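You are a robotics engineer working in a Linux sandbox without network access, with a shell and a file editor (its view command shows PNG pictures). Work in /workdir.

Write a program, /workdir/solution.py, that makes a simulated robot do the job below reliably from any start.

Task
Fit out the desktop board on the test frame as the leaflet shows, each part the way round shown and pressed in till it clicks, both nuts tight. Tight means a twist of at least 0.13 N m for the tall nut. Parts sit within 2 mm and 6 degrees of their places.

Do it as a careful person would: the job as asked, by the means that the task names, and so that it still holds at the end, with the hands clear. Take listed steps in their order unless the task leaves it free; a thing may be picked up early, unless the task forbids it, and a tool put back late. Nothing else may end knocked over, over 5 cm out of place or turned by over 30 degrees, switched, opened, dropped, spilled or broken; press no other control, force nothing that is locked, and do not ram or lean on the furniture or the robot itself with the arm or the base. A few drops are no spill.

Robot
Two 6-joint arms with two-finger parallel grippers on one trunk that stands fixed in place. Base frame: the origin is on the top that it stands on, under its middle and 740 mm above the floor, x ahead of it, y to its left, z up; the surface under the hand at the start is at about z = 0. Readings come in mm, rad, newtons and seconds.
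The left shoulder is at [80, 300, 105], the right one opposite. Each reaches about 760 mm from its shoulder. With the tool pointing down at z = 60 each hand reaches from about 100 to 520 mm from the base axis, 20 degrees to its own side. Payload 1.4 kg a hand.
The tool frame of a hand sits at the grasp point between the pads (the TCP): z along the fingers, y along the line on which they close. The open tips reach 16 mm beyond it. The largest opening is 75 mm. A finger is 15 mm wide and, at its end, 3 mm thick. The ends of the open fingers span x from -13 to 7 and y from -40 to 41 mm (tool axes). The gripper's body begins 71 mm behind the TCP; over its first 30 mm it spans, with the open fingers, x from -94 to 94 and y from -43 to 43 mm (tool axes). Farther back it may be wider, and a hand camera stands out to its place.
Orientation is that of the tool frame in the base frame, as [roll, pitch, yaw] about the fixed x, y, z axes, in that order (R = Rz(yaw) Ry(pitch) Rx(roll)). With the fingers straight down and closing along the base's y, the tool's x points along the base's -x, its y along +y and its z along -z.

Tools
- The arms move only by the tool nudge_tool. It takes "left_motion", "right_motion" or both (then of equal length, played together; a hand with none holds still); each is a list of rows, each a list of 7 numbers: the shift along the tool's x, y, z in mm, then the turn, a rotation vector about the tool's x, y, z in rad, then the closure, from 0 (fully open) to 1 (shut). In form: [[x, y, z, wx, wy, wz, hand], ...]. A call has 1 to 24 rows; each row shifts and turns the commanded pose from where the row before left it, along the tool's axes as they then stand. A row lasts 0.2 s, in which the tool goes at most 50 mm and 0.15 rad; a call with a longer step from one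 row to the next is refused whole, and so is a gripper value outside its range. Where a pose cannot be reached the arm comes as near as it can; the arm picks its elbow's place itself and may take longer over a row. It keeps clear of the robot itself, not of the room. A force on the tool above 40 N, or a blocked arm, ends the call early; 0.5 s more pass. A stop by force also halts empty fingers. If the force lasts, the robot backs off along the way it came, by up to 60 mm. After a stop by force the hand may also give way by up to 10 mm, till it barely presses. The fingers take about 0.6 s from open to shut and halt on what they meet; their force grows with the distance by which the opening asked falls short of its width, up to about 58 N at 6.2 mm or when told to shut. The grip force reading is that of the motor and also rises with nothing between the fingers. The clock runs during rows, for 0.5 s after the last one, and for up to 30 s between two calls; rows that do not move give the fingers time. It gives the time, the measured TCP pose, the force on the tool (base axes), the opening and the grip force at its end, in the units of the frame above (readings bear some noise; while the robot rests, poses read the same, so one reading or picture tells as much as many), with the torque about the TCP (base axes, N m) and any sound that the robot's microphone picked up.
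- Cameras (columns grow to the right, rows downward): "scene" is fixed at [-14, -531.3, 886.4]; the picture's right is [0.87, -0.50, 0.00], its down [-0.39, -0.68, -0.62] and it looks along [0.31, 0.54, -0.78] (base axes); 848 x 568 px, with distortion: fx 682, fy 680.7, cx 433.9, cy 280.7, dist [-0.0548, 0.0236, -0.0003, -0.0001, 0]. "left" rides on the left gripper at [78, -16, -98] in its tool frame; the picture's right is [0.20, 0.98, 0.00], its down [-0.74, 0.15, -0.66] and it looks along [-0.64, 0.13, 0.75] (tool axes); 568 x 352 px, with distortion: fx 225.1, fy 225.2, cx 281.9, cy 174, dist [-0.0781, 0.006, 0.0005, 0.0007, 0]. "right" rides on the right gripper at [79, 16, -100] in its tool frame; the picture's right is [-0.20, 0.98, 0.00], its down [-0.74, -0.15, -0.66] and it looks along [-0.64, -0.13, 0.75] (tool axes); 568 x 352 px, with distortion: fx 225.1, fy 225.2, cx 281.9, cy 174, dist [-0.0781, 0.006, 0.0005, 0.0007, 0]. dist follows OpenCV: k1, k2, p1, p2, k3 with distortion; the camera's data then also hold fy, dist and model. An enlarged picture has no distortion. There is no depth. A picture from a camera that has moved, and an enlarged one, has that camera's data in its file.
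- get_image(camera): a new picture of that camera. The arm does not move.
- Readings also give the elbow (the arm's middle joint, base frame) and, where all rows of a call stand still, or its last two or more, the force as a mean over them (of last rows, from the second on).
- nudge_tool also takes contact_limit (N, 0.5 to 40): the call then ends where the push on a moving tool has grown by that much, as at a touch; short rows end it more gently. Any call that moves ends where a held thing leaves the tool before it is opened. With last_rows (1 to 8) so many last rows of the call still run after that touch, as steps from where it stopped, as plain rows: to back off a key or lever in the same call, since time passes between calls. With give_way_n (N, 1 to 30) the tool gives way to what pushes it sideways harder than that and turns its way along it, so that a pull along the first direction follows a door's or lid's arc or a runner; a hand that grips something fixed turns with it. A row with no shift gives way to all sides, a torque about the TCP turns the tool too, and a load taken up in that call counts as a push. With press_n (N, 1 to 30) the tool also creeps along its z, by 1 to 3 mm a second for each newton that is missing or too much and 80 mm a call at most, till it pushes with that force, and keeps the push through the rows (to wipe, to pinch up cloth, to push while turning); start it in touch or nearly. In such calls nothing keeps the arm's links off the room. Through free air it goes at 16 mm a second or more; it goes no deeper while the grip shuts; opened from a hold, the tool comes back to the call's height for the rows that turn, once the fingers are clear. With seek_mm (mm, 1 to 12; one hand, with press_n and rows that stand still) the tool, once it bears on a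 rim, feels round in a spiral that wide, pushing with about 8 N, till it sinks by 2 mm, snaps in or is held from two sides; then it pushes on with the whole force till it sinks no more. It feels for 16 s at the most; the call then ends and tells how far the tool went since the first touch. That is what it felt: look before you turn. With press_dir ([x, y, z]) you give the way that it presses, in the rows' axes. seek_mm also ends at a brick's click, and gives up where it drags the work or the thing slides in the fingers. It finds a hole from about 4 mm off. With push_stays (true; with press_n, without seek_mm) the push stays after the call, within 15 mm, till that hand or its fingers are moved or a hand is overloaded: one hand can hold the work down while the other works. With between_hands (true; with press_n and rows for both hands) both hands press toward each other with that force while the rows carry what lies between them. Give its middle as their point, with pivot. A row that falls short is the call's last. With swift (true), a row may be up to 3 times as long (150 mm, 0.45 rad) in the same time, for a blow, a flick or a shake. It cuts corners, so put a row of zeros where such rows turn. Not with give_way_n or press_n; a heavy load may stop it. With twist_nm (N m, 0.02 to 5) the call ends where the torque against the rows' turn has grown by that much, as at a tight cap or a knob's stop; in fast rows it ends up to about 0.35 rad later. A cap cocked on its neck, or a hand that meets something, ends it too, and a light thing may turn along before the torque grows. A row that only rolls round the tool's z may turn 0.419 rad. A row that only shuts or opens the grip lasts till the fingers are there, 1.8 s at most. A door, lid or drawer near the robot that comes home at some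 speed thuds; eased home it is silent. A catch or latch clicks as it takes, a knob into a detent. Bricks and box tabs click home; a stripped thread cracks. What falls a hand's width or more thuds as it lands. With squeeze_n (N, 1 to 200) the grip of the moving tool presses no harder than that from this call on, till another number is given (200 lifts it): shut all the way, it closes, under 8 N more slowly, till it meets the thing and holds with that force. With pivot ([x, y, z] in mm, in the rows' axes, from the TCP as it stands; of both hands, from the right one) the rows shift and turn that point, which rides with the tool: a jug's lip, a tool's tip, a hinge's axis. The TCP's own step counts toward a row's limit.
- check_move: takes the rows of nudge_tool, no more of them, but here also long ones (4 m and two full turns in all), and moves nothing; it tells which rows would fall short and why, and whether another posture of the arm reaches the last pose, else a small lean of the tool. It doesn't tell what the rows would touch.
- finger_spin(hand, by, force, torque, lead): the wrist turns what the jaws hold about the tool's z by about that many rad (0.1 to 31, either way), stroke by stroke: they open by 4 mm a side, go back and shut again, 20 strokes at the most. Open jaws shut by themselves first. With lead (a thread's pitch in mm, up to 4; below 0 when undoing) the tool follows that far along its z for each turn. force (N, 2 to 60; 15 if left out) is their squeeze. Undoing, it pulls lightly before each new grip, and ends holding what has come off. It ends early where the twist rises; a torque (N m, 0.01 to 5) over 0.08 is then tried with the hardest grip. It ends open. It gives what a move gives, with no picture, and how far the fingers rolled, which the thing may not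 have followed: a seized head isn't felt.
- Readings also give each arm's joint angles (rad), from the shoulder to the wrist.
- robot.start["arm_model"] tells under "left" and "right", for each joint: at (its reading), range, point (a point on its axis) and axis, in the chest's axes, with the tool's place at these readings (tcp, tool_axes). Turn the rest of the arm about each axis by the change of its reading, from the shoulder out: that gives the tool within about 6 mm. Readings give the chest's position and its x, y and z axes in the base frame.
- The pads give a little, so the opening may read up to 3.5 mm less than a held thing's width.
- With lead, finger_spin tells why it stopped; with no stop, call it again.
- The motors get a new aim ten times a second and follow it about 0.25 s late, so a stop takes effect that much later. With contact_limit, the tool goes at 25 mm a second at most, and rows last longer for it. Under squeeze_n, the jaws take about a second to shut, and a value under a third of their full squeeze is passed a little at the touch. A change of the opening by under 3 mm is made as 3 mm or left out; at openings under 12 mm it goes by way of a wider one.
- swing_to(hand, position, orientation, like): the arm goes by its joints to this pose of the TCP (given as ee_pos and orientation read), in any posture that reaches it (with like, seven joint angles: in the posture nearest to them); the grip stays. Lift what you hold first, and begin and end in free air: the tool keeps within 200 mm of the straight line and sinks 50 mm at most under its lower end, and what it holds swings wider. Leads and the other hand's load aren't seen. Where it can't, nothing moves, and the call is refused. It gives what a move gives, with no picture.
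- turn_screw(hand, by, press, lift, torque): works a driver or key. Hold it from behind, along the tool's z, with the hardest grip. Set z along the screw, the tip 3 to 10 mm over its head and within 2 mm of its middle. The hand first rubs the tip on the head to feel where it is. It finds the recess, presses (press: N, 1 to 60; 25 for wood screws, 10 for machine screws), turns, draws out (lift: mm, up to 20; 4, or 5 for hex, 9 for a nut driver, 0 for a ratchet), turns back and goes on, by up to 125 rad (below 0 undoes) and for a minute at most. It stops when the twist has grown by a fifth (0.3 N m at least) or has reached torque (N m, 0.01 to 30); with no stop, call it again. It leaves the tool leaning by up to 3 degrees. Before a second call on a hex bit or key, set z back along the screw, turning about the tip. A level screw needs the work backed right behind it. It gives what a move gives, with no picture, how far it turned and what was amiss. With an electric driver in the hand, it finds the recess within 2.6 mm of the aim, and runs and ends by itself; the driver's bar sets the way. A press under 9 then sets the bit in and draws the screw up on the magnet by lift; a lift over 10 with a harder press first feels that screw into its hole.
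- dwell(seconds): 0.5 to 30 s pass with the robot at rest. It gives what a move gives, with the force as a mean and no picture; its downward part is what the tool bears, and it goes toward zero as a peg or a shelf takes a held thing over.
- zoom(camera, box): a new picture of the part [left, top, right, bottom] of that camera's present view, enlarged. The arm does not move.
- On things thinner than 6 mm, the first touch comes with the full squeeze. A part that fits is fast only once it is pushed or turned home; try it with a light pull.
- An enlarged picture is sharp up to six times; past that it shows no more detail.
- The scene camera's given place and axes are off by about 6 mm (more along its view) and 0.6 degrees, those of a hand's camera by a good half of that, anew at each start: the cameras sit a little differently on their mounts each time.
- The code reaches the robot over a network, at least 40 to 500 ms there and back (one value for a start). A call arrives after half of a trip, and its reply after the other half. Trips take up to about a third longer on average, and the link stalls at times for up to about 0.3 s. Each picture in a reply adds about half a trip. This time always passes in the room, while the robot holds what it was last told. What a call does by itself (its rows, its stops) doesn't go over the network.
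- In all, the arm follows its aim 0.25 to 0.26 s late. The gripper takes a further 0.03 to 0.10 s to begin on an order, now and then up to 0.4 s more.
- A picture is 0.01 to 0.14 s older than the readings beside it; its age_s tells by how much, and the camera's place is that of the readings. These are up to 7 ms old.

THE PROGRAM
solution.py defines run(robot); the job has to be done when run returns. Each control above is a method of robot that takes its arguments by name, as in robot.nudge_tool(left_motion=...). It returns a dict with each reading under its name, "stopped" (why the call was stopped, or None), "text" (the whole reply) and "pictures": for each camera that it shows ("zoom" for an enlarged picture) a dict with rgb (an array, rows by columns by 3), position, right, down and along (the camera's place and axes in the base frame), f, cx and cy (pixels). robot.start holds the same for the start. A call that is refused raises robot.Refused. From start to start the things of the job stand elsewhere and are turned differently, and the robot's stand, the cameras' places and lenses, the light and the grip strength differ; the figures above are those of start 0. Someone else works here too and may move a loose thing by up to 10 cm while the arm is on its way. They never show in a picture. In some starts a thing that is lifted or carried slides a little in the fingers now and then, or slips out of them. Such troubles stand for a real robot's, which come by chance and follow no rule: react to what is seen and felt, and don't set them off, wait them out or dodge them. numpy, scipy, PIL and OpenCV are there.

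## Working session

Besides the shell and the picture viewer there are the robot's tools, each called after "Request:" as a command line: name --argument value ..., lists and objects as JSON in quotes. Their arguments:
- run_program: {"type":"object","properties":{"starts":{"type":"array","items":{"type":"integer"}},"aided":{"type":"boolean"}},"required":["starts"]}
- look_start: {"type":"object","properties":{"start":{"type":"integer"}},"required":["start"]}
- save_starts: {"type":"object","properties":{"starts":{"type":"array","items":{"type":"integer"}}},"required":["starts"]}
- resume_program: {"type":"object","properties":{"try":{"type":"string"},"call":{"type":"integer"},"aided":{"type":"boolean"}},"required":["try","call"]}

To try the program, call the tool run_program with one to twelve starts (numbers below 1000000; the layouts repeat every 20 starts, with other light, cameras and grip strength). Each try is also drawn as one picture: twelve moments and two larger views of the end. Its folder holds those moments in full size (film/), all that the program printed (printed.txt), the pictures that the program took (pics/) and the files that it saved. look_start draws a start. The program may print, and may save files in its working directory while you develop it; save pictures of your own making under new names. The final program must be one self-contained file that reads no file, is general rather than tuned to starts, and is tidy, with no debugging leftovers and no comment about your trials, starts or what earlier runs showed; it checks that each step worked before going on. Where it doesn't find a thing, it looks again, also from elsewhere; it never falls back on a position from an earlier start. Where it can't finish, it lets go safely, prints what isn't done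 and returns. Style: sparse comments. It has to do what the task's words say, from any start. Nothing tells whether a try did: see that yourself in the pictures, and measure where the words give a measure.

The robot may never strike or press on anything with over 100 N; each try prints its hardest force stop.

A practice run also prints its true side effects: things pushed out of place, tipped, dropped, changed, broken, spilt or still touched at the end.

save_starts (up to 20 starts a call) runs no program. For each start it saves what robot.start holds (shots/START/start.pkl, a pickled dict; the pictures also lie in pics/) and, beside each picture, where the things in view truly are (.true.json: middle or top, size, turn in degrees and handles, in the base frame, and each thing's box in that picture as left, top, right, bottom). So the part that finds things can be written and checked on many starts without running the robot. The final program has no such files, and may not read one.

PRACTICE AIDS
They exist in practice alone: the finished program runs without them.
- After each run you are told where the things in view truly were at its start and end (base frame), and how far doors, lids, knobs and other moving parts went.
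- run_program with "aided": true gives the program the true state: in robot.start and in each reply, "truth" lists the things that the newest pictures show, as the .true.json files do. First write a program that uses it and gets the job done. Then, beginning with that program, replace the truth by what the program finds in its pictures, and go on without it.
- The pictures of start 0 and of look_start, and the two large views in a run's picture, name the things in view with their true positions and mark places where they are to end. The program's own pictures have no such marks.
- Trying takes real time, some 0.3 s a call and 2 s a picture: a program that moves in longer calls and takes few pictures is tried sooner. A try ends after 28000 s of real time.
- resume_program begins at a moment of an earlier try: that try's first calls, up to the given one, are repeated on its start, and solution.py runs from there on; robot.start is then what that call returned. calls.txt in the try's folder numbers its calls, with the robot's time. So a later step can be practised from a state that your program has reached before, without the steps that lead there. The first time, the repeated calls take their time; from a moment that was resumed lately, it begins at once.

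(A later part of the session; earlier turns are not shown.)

View /tmp/a.png

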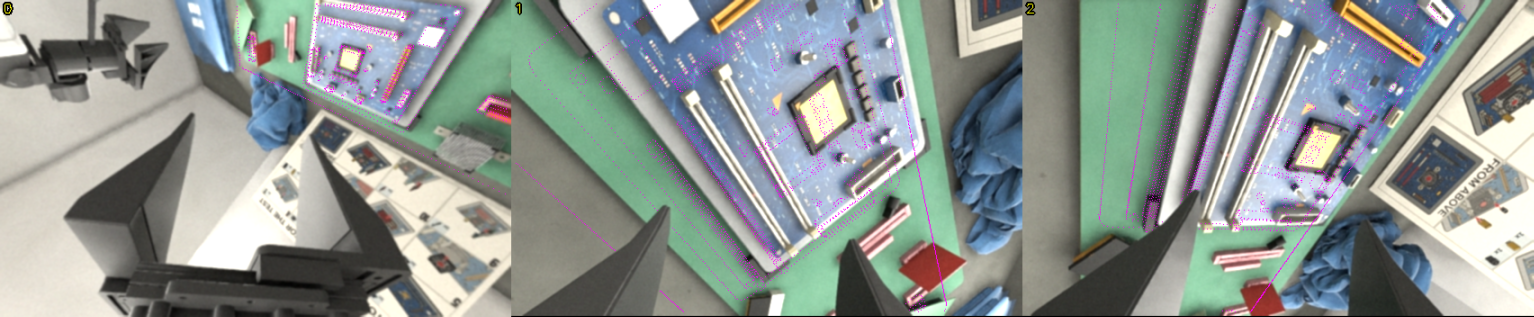

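```bash
cd /workdir && ls -la . src dev runs | head -120 && wc -l src/*.py
```

```text
.:
total 40
drwxr-xr-x  8 agent agent 4096 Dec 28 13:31 .
drwxr-xr-x 22 root  root  4096 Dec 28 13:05 ..
drwxr-xr-x  3 agent agent 4096 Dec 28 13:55 dev
drwxr-xr-x  2 agent agent 4096 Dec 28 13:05 pics
drwxr-xr-x 20 agent agent 4096 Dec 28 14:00 runs
drwxr-xr-x 22 agent agent 4096 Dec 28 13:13 shots
-rw-r--r--  1 agent agent 1126 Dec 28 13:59 solution.py
drwxr-xr-x  2 agent agent 4096 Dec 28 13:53 src
drwxr-xr-x  3 agent agent 4096 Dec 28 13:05 start0

dev:
total 20776
drwxr-xr-x 3 agent agent     4096 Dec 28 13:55 .
drwxr-xr-x 8 agent agent     4096 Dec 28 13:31 ..
-rw-r--r-- 1 agent agent 21041672 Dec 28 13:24 V4.pkl
drwxr-xr-x 2 agent agent     4096 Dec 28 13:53 __pycache__
-rw-r--r-- 1 agent agent     7041 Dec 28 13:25 base.py
-rw-r--r-- 1 agent agent      329 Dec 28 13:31 build.py
-rw-r--r-- 1 agent agent     6207 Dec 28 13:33 cad.py
-rw-r--r-- 1 agent agent     4233 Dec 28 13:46 cad2.py
-rw-r--r-- 1 agent agent     1564 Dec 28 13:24 cal0.py
-rw-r--r-- 1 agent agent     9362 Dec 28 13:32 cams4.pkl
-rw-r--r-- 1 agent agent    12838 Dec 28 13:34 cams5.pkl
-rw-r--r-- 1 agent agent     1047 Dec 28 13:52 dbg.py
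-rw-r--r-- 1 agent agent     1285 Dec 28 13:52 fake.py
-rw-r--r-- 1 agent agent      669 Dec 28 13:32 fit_board.py
-rw-r--r-- 1 agent agent     2829 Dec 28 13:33 fit_board2.py
-rw-r--r-- 1 agent agent     1053 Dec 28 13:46 fit_finger.py
-rw-r--r-- 1 agent agent     2163 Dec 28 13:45 fit_parts.py
-rw-r--r-- 1 agent agent     1526 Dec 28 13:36 grip0.py
-rw-r--r-- 1 agent agent      617 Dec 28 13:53 hooks.py
-rw-r--r-- 1 agent agent     1060 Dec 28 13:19 k0.py
-rw-r--r-- 1 agent agent     2284 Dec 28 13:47 k1.py
-rw-r--r-- 1 agent agent      863 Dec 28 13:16 mont.py
-rw-r--r-- 1 agent agent      911 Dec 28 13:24 o1.py
-rw-r--r-- 1 agent agent     9163 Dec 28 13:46 params.json
-rw-r--r-- 1 agent agent    11225 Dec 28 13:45 parts5.pkl
-rw-r--r-- 1 agent agent     1685 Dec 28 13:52 proxy.py
-rw-r--r-- 1 agent agent      514 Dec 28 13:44 r1.py
-rw-r--r-- 1 agent agent      190 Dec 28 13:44 r2.py
-rw-r--r-- 1 agent agent      870 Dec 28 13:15 rect.py
-rw-r--r-- 1 agent agent      430 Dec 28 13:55 rp1.py
-rw-r--r-- 1 agent agent     2367 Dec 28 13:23 sfm.py
-rw-r--r-- 1 agent agent     2664 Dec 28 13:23 sfm2.py
-rw-r--r-- 1 agent agent      336 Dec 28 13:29 show.py
-rw-r--r-- 1 agent agent    48877 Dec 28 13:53 sol.py

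runs:
total 80
drwxr-xr-x 20 agent agent 4096 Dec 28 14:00 .
drwxr-xr-x  8 agent agent 4096 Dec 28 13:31 ..
drwxr-xr-x  4 agent agent 4096 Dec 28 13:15 002_start0
drwxr-xr-x  4 agent agent 4096 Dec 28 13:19 003_start0
drwxr-xr-x  4 agent agent 4096 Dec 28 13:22 004_start0
drwxr-xr-x  4 agent agent 4096 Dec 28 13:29 005_start0
drwxr-xr-x  4 agent agent 4096 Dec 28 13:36 006_start0
drwxr-xr-x  4 agent agent 4096 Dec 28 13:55 007_start0
drwxr-xr-x  4 agent agent 4096 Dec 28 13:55 007_start1
drwxr-xr-x  4 agent agent 4096 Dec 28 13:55 007_start2
drwxr-xr-x  4 agent agent 4096 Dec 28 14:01 008_start11
drwxr-xr-x  4 agent agent 4096 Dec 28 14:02 008_start12
drwxr-xr-x  4 agent agent 4096 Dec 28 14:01 008_start16
drwxr-xr-x  4 agent agent 4096 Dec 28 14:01 008_start17
drwxr-xr-x  4 agent agent 4096 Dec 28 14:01 008_start19
drwxr-xr-x  4 agent agent 4096 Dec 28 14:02 008_start3
drwxr-xr-x  4 agent agent 4096 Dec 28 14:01 008_start5
drwxr-xr-x  4 agent agent 4096 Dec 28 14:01 008_start7
drwxr-xr-x  4 agent agent 4096 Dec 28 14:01 008_start8
drwxr-xr-x  4 agent agent 4096 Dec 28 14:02 008_start9

src:
total 68
drwxr-xr-x 2 agent agent  4096 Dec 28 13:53 .
drwxr-xr-x 8 agent agent  4096 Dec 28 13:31 ..
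-rw-r--r-- 1 agent agent  8675 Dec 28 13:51 a_geom.py
-rw-r--r-- 1 agent agent  6559 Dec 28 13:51 b_models.py
-rw-r--r-- 1 agent agent 11886 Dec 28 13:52 c_vision.py
-rw-r--r-- 1 agent agent  7997 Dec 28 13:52 d_arm.py
-rw-r--r-- 1 agent agent  9402 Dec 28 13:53 e_rig.py
-rw-r--r-- 1 agent agent  4358 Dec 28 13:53 f_survey.py
  236 src/a_geom.py
  124 src/b_models.py
  236 src/c_vision.py
  173 src/d_arm.py
  188 src/e_rig.py
   91 src/f_survey.py
 1048 total
```

```bash
cd /workdir && cat src/a_geom.py src/b_models.py
```

```text
"""Fits out the desktop board: model-based vision, self-calibration, planned grips and felt presses."""
import itertools
from functools import lru_cache

import cv2
import numpy as np
from scipy.optimize import least_squares
from scipy.spatial.transform import Rotation

PI = np.pi
EX, EY, EZ = np.eye(3)


# ---------------------------------------------------------------- geometry

def spin(axis, a):
    """The turns by angles a about a main axis."""
    a, (i, j) = np.asarray(a, float), ((1, 2), (2, 0), (0, 1))[axis]
    R = np.zeros(a.shape + (3, 3))
    R[..., axis, axis] = 1
    R[..., i, i] = R[..., j, j] = np.cos(a)
    R[..., j, i] = np.sin(a)
    R[..., i, j] = -R[..., j, i]
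    return R


def rx(a):
    return spin(0, a)


def ry(a):
    return spin(1, a)


def rz(a):
    return spin(2, a)


def pose(R, p=(0, 0, 0)):
    T = np.zeros(np.broadcast_shapes(np.shape(R)[:-2], np.shape(p)[:-1]) + (4, 4))
    T[..., :3, :3], T[..., :3, 3], T[..., 3, 3] = R, p, 1
    return T


def shift(*p):
    return pose(np.eye(3), p[0] if len(p) == 1 else p)


def inv(T):
    R = np.swapaxes(T[..., :3, :3], -1, -2)
    return pose(R, -(R @ T[..., :3, 3:])[..., 0])


def app(T, P):
    return np.asarray(P, float) @ T[:3, :3].T + T[:3, 3]


def rmat(v):
    return cv2.Rodrigues(np.array(v, float))[0]


def rvec(R):
    s = np.array([R[2, 1] - R[1, 2], R[0, 2] - R[2, 0], R[1, 0] - R[0, 1]]) / 2
    c, n = (R[0, 0] + R[1, 1] + R[2, 2] - 1) / 2, np.linalg.norm(s)
    if c < -0.9:
        return Rotation.from_matrix(R[:3, :3]).as_rotvec()
    return s * np.arctan2(n, c) / n if n > 1e-12 else s


def step(x):
    return pose(rmat(x[3:6]), x[:3])


def twist(T):
    return np.r_[T[:3, 3], rvec(T)]


def norm(v):
    return float(np.linalg.norm(v))


def unit(v):
    return np.asarray(v, float) / max(norm(v), 1e-12)


def angle(a, b):
    return float(np.arccos(np.clip(unit(a) @ unit(b), -1, 1)))


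def swing(a, b):
    """The shortest turn that takes direction a to b."""
    axis = np.cross(a, b)
    if norm(axis) < 1e-9:
        axis = np.cross(a, EX if abs(unit(a)[0]) < 0.9 else EY)
    return rmat(unit(axis) * angle(a, b))


def turned(T, R, about):
    """Pose T turned by R (outer axes) about an outer point."""
    return pose(R, about - R @ about) @ T


def gap(A, B):
    return norm(A[:3, 3] - B[:3, 3]), norm(rvec(inv(A) @ B))


def blend(A, B, t):
    return pose(A[:3, :3] @ rmat(t * rvec(inv(A) @ B)), A[:3, 3] + t * (B[:3, 3] - A[:3, 3]))


# ---------------------------------------------------------------- solids

def loft(low, high, colour, top=None, round_=False, faint=False):
    """A convex solid between two polygons. Faint solids hide things but give no edges."""
    return [(np.array(low, float), np.array(high, float), colour, top or colour, round_, faint)]


def prism(outline, a0, a1, colour, axis=2, **style):
    return loft(np.insert(np.array(outline, float), axis, a0, 1), np.insert(np.array(outline, float), axis, a1, 1),
                colour, **style)


def block(x0, x1, y0, y1, z0, z1, colour, **style):
    return prism([(x0, y0), (x1, y0), (x1, y1), (x0, y1)], z0, z1, colour, **style)


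def box(x, y, sx, sy, z0, z1, colour, **style):
    return block(x - sx / 2, x + sx / 2, y - sy / 2, y + sy / 2, z0, z1, colour, **style)


def ring(x, y, d, n=20):
    a = np.arange(n) * 2 * PI / n
    return np.c_[x + d / 2 * np.cos(a), y + d / 2 * np.sin(a)]


def rod(x, y, d, z0, z1, colour, n=20, **style):
    return prism(ring(x, y, d, n), z0, z1, colour, round_=n > 8, **style)


def rounded(x, y, sx, sy, r):
    return [(x + np.sign(np.cos(a)) * (sx / 2 - r) + r * np.cos(a + d),
             y + np.sign(np.sin(a)) * (sy / 2 - r) + r * np.sin(a + d))
            for a in PI / 4 + np.arange(4) * PI / 2 for d in np.linspace(-PI / 4, PI / 4, 4)]


def wall(axis, a0, a1, inner, outer, z0, z1, bevel, colour, **style):
    """A wall along x (axis 0) or y, bevelled at the top of its inner side."""
    s = np.sign(outer - inner)
    return prism([(inner, z0), (outer, z0), (outer, z1), (inner + s * bevel, z1), (inner, z1 - bevel)],
                 a0, a1, colour, axis, **style)


def slab(outline, y0, y1, colour, **style):
    return prism(outline, y0, y1, colour, 1, **style)


def pocket(x, y, sx, sy, ix, iy, z0, z1, bevel, colour, **style):
    return sum((wall(0, x - sx / 2, x + sx / 2, y + s * iy / 2, y + s * sy / 2, z0, z1, bevel, colour, **style)
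                + wall(1, y - sy / 2, y + sy / 2, x + s * ix / 2, x + s * sx / 2, z0, z1, bevel, colour, **style)
                for s in (-1, 1)), [])


class Shape:
    """A union of convex solids, with its faces and edges."""

    def __init__(self, solids):
        self.solids = solids
        V, N, D, colours, E, faces, smooth, spans = [], [], [], [], [], [], [], []
        v0 = f0 = 0
        for low, high, colour, top, round_, faint in solids:
            n, P = len(low), np.vstack([low, high])
            i, j = np.arange(n), (np.arange(n) + 1) % n
            normals = np.vstack([np.cross(high[j] - low[i], high[i] - low[j]),
                                 np.cross(low[n // 3] - low[0], low[2 * n // 3] - low[0]),
                                 np.cross(high[n // 3] - high[0], high[2 * n // 3] - high[0])])
            points = np.vstack([(low[i] + low[j] + high[i] + high[j]) / 4, low.mean(0), high.mean(0)])
            normals *= np.sign(np.sum(normals * (points - P.mean(0)), 1))[:, None]
            normals /= np.maximum(np.linalg.norm(normals, axis=1), 1e-12)[:, None]
            V.append(P)
            N.append(normals)
            D.append(np.sum(normals * points, 1))
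            colours += [colour] * (n + 1) + [top]
            if not faint:
                E.append(v0 + np.vstack([np.c_[i, j], np.c_[i, j] + n, np.c_[j, j + n]]))
                faces.append(f0 + np.vstack([np.c_[i, 0 * i + n], np.c_[i, 0 * i + n + 1], np.c_[i, j]]))
                smooth += [False] * (2 * n) + [round_] * n
            spans.append((v0, v0 + 2 * n, f0, f0 + n + 2))
            v0, f0 = v0 + 2 * n, f0 + n + 2
        self.V, self.N, self.D = np.vstack(V), np.vstack(N), np.concatenate(D)
        self.colours = np.array(colours, float)
        self.E = np.vstack(E) if E else np.zeros((0, 2), int)
        self.faces = np.vstack(faces) if E else np.zeros((0, 2), int)
        self.smooth = np.array(smooth, bool)
        self.spans = np.array(spans)
        self.starts = self.spans[:, 0]
        self.lows, self.highs = np.minimum.reduceat(self.V, self.starts), np.maximum.reduceat(self.V, self.starts)
        self.low, self.high = self.V.min(0), self.V.max(0)
        self.centre, self.radius = (self.low + self.high) / 2, norm(self.high - self.low) / 2

    @lru_cache(maxsize=64)
    def cloud(self, spacing):
        """Points all over the surface."""
        points = []
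        for low, high, *_ in self.solids:
            for i in range(len(low)):
                a, b, c, d = low[i], low[i - 1], high[i], high[i - 1]
                for p, q, r, s in (a, b, c, d), (a, b, *[low.mean(0)] * 2), (c, d, *[high.mean(0)] * 2):
                    u = np.linspace(0, 1, int(max(norm(q - p), norm(s - r)) / spacing) + 2)[:, None, None]
                    v = np.linspace(0, 1, int(max(norm(r - p), norm(s - q)) / spacing) + 2)[:, None]
                    points.append(((p + u * (q - p)) * (1 - v) + (r + u * (s - r)) * v).reshape(-1, 3))
        points = np.vstack(points)
        points = points[np.argsort(-np.linalg.norm(points - self.centre, axis=1))]
        return points[np.unique(np.round(points / spacing), axis=0, return_index=True)[1]]

    def distance(self, P, reach):
        """How near points P come, up to reach; below zero if one lies inside."""
        P = P[np.all((P > self.low - reach) & (P < self.high + reach), 1)]
        if not len(P):
            return reach
        spans = self.spans[np.all((self.lows < P.max(0) + reach) & (self.highs > P.min(0) - reach), 1), 2:]
        if not len(spans):
            return reach
        counts = spans[:, 1] - spans[:, 0]
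        firsts = np.cumsum(counts) - counts
        faces = np.arange(counts.sum()) + np.repeat(spans[:, 0] - firsts, counts)
        return min(reach, float(np.maximum.reduceat(P @ self.N[faces].T - self.D[faces], firsts, 1).min()))


def clearance(P, scene, reach):
    """How near points P come to a scene, a list of shapes with their poses."""
    low, high = P.min(0), P.max(0)
    for shape, T in scene:
        centre = app(T, shape.centre)
        if norm(centre - np.clip(centre, low, high)) < shape.radius + reach:
            reach = min(reach, shape.distance((P - T[:3, 3]) @ T[:3, :3], max(reach, 0.0)))
    return reach


# ---------------------------------------------------------------- models
# The world frame sits on the middle of the board's top, with the robot's axes. Millimetres throughout.

TABLE_Z, MAT_Z = -29.5, -21.5
BLUE, GREEN, MAT, PINK = (.27, .43, .66), (.33, .58, .36), (.45, .64, .51), (.9, .68, .72)
RED, ORANGE, YELLOW, GOLD = (.85, .28, .24), (.9, .6, .2), (.95, .75, .2), (.85, .75, .42)
WHITE, CREAM, STEEL, GREY = (.9, .88, .85), (.88, .85, .72), (.75, .73, .7), (.62, .62, .63)
SLATE, BROWN, DARK, BLACK = (.47, .46, .45), (.4, .3, .22), (.27, .27, .28), (.14, .14, .14)
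CORNERS = list(itertools.product((-1, 1), repeat=2))
CPU_X, CPU_Y, STUD_Y = 8, -18, (-58, 22)
MAT_X, MAT_SIZE = -10, (280, 760)


def board_model():
    solids = prism(rounded(0, 0, 170, 202, 3), -1.6, 0, BLUE, round_=True)
    solids += prism(rounded(0, 0, 200, 236, 7.5), -18.2, -10.7, GREY, round_=True)
    solids += box(CPU_X, CPU_Y, 43.8, 43.8, 0, 4, DARK) + box(CPU_X, CPU_Y, 31, 31, 4, 4.05, GOLD)
    for u, v in CORNERS:
        solids += wall(0, CPU_X + u * 10.1, CPU_X + u * 21.9, CPU_Y + v * 19, CPU_Y + v * 21.9, 4, 6.6, 1.2, DARK)
        solids += wall(1, CPU_Y + v * 10.1, CPU_Y + v * 21.9, CPU_X + u * 19, CPU_X + u * 21.9, 4, 6.6, 1.2, DARK)
        solids += rod(80 * u, 96 * v, 5.3, 0, 0.6, STEEL, 12)
    solids += prism([(-22, 12), (-12.8, 12), (-22, 2.8)], 0, 0.05, ORANGE) + box(30, -80.5, 10, 3, 0, 0.05, ORANGE)
    for y in STUD_Y:
        solids += rod(CPU_X, y, 7, 0, 9, STEEL, 12, faint=True) + rod(CPU_X, y, 4, 9, 18.7, STEEL, 12)
        solids += loft(np.insert(ring(CPU_X, y, 4, 12), 2, 18.7, 1), np.insert(ring(CPU_X, y, 2.2, 12), 2, 19.9, 1),
                       STEEL, round_=True)
    for x in -46, -71:
        solids += box(x, -24, 1.8, 133.4, 0, 1, DARK, faint=True)
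        for s in -1, 1:
            solids += wall(1, -90.7, 42.7, x + s * 0.9, x + s * 3.5, 0, 7.45, 1.2, WHITE)
            solids += wall(0, x - 3.45, x + 3.45, s * 66.7 - 24, s * 72.85 - 24, 0, 17.1, 2.7, CREAM)
    for *size, height, colour in ((8, 66, 89.4, 7.2, 85, 1.95, 9.6, ORANGE), (38, 92, 29.5, 7.2, 24.5, 1.95, 9.6, WHITE),
                                  (68, 25, 8.55, 14.5, 4.6, 10.5, 9.1, CREAM), (30, -90, 56, 14, 51.3, 9.4, 11.05, WHITE),
                                  (68, -38, 8.6, 16, 5.3, 12.7, 12.5, (.5, .55, .6))):
        solids += pocket(*size, 0, height, 1.2, colour) + box(*size[:2], *size[4:], 0, 2, DARK, faint=True)
    solids += box(-52, 84, 22, 22, 0, 4.45, WHITE)
    for y in range(-44, 7, 10):
        solids += box(44, y, 7.6, 7.6, 0, 5.5, SLATE)
    for x, y in (52, 44), (42, 44), (72, -6), (56, -68), (46, -68):
        solids += rod(x, y, 6.5, 0, 7.55, (.5, .58, .7), 12, top=WHITE)
    for x, y in (53.2, 16.9), (28.6, 41.6), (-69.8, 86.3), (70.7, 79.1):
        solids += box(x, y, 7.1, 7.1, 0, 0.8, DARK)
    return solids


def bench_model():
    """The mat with the test frame's foot and the holders."""
    solids = prism(rounded(MAT_X, 0, *MAT_SIZE, 8), TABLE_Z, MAT_Z, BROWN, top=MAT, round_=True)
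    solids += box(0, 0, 208, 246, MAT_Z, -17.5, DARK, faint=True)
    for u, v in CORNERS:
        solids += box(91 * u, 123 * v, 33, 8, MAT_Z, -12, DARK, faint=True)
    for *size, top in ((15, 250, 19.4, 145.6, 8.2, 133.9, -8.4), (-35, 250, 19.4, 145.6, 8.2, 133.9, -8.4),
                       (60, -315, 63.5, 21.5, 51.4, 9.3, -13), (-70, -315, 17.3, 24.7, 5.3, 12.5, -12.5)):
        solids += pocket(*size, MAT_Z, top, 0.5, PINK)
    for *size, top in ((20, -180, 96, 14, -14.5), (10, -187, 50, 7.5, -8.3), (60, -250, 37, 14, -14.5),
                       (-70, -245, 17, 22.5, -14.5), (-95, 175, 24, 24, -13.5)):
        solids += box(*size, MAT_Z, top, PINK, faint=True)
    for y in 250, 305:
        solids += rod(-95, y, 3.3, MAT_Z, -9.5, STEEL, 12)
    return solids + box(-137.2, 317, 14.1, 82, MAT_Z, MAT_Z + 0.05, CREAM, faint=True)


def room_model():
    """The table, and the space behind the mat where the leaflet stands."""
    return (block(-600, 600, -900, 900, TABLE_Z - 200, TABLE_Z, SLATE, faint=True),
            slab([(150, TABLE_Z), (600, TABLE_Z), (600, 250), (240, 250)], -900, 900, WHITE, faint=True))


def stand_model():
    """The robot's own fixed parts, in its base frame."""
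    solids = rod(15, 0, 150, 0, 90, GREY, 8, faint=True) + rod(15, 0, 80, 90, 900, GREY, 8, faint=True)
    for y in -300, 300:
        solids += box(60, y, 76, 205, 0, 22, DARK, faint=True) + rod(60, y, 100, 22, 135, DARK, 8, faint=True)
    return solids


FINGER = ((16, 6, -4.6, 0, 2.6), (8, 6.5, -12.2, 0, 3.9), (-2, 6.5, -20.8, 0.1, 5.55), (-14, 6.5, -31.9, 0.95, 8.15),
          (-28, 6.5, -44.1, 1.7, 14.15), (-42, 6.5, -62.7, 2.85, 19.9), (-52, 6.5, -95, 3, 25), (-67, 6.5, -95, 3, 25))
TIP = FINGER[0][0]


def finger_model(side, opening):
    cuts = [[(x, side * (opening / 2 + y), z) for x, y in ((front, inner), (back, inner), (back, outer), (front, outer))]
            for z, front, back, inner, outer in FINGER]
    return sum((loft(a, b, BLACK, faint=b[0][2] < -42) for a, b in zip(cuts, cuts[1:])), [])


def body_model(side):
    y = 16 * side
    return (block(-95, 14, -47, 47, -86, -59, BLACK, faint=True) + rod(-44, 0, 62, -145, -86, BLACK, 8, faint=True)
            + block(-97, -73, -22, 22, -112, -86, BLACK, faint=True)
            + block(-15, 75, min(y, 0) - 6, max(y, 0) + 6, -122, -108, BLACK, faint=True)
            + block(73, 105, y - 16, y + 16, -127, -91, BLACK, faint=True))


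@lru_cache(maxsize=64)
def hand_model(side, opening, own=False):
    """A gripper in its tool frame; for its own camera, without the camera."""
    return Shape(finger_model(-1, opening) + finger_model(1, opening) + body_model(side)[:1 if own else None])


def finger_cloud():
    finger = Shape(finger_model(1, 0))
    return np.vstack([P[(P[:, 2] > z0) & (P[:, 2] <= z1)] for P, z0, z1 in (
        (finger.cloud(2.5), 4, 99), (finger.cloud(5), -25, 4), (finger.cloud(11), -99, -25))])


BOARD, BENCH, STAND = Shape(board_model()), Shape(bench_model()), Shape(stand_model())
TABLE, BACKDROP = map(Shape, room_model())
FIXTURES = Shape(BOARD.solids + BENCH.solids)
FINGER_CLOUD, BODY_CLOUD = finger_cloud(), {side: Shape(body_model(side)).cloud(14) for side in (-1, 1)}
HERE = np.eye(4)


def hand_cloud(side, opening):
    finger = FINGER_CLOUD + opening / 2 * EY
    return np.vstack([finger, finger * [1, -1, 1], BODY_CLOUD[side]])


def ground(p):
    on_mat = (abs(p[0] - MAT_X) < MAT_SIZE[0] / 2) & (abs(p[1]) < MAT_SIZE[1] / 2)
    return np.where(on_mat, MAT_Z, TABLE_Z)
```

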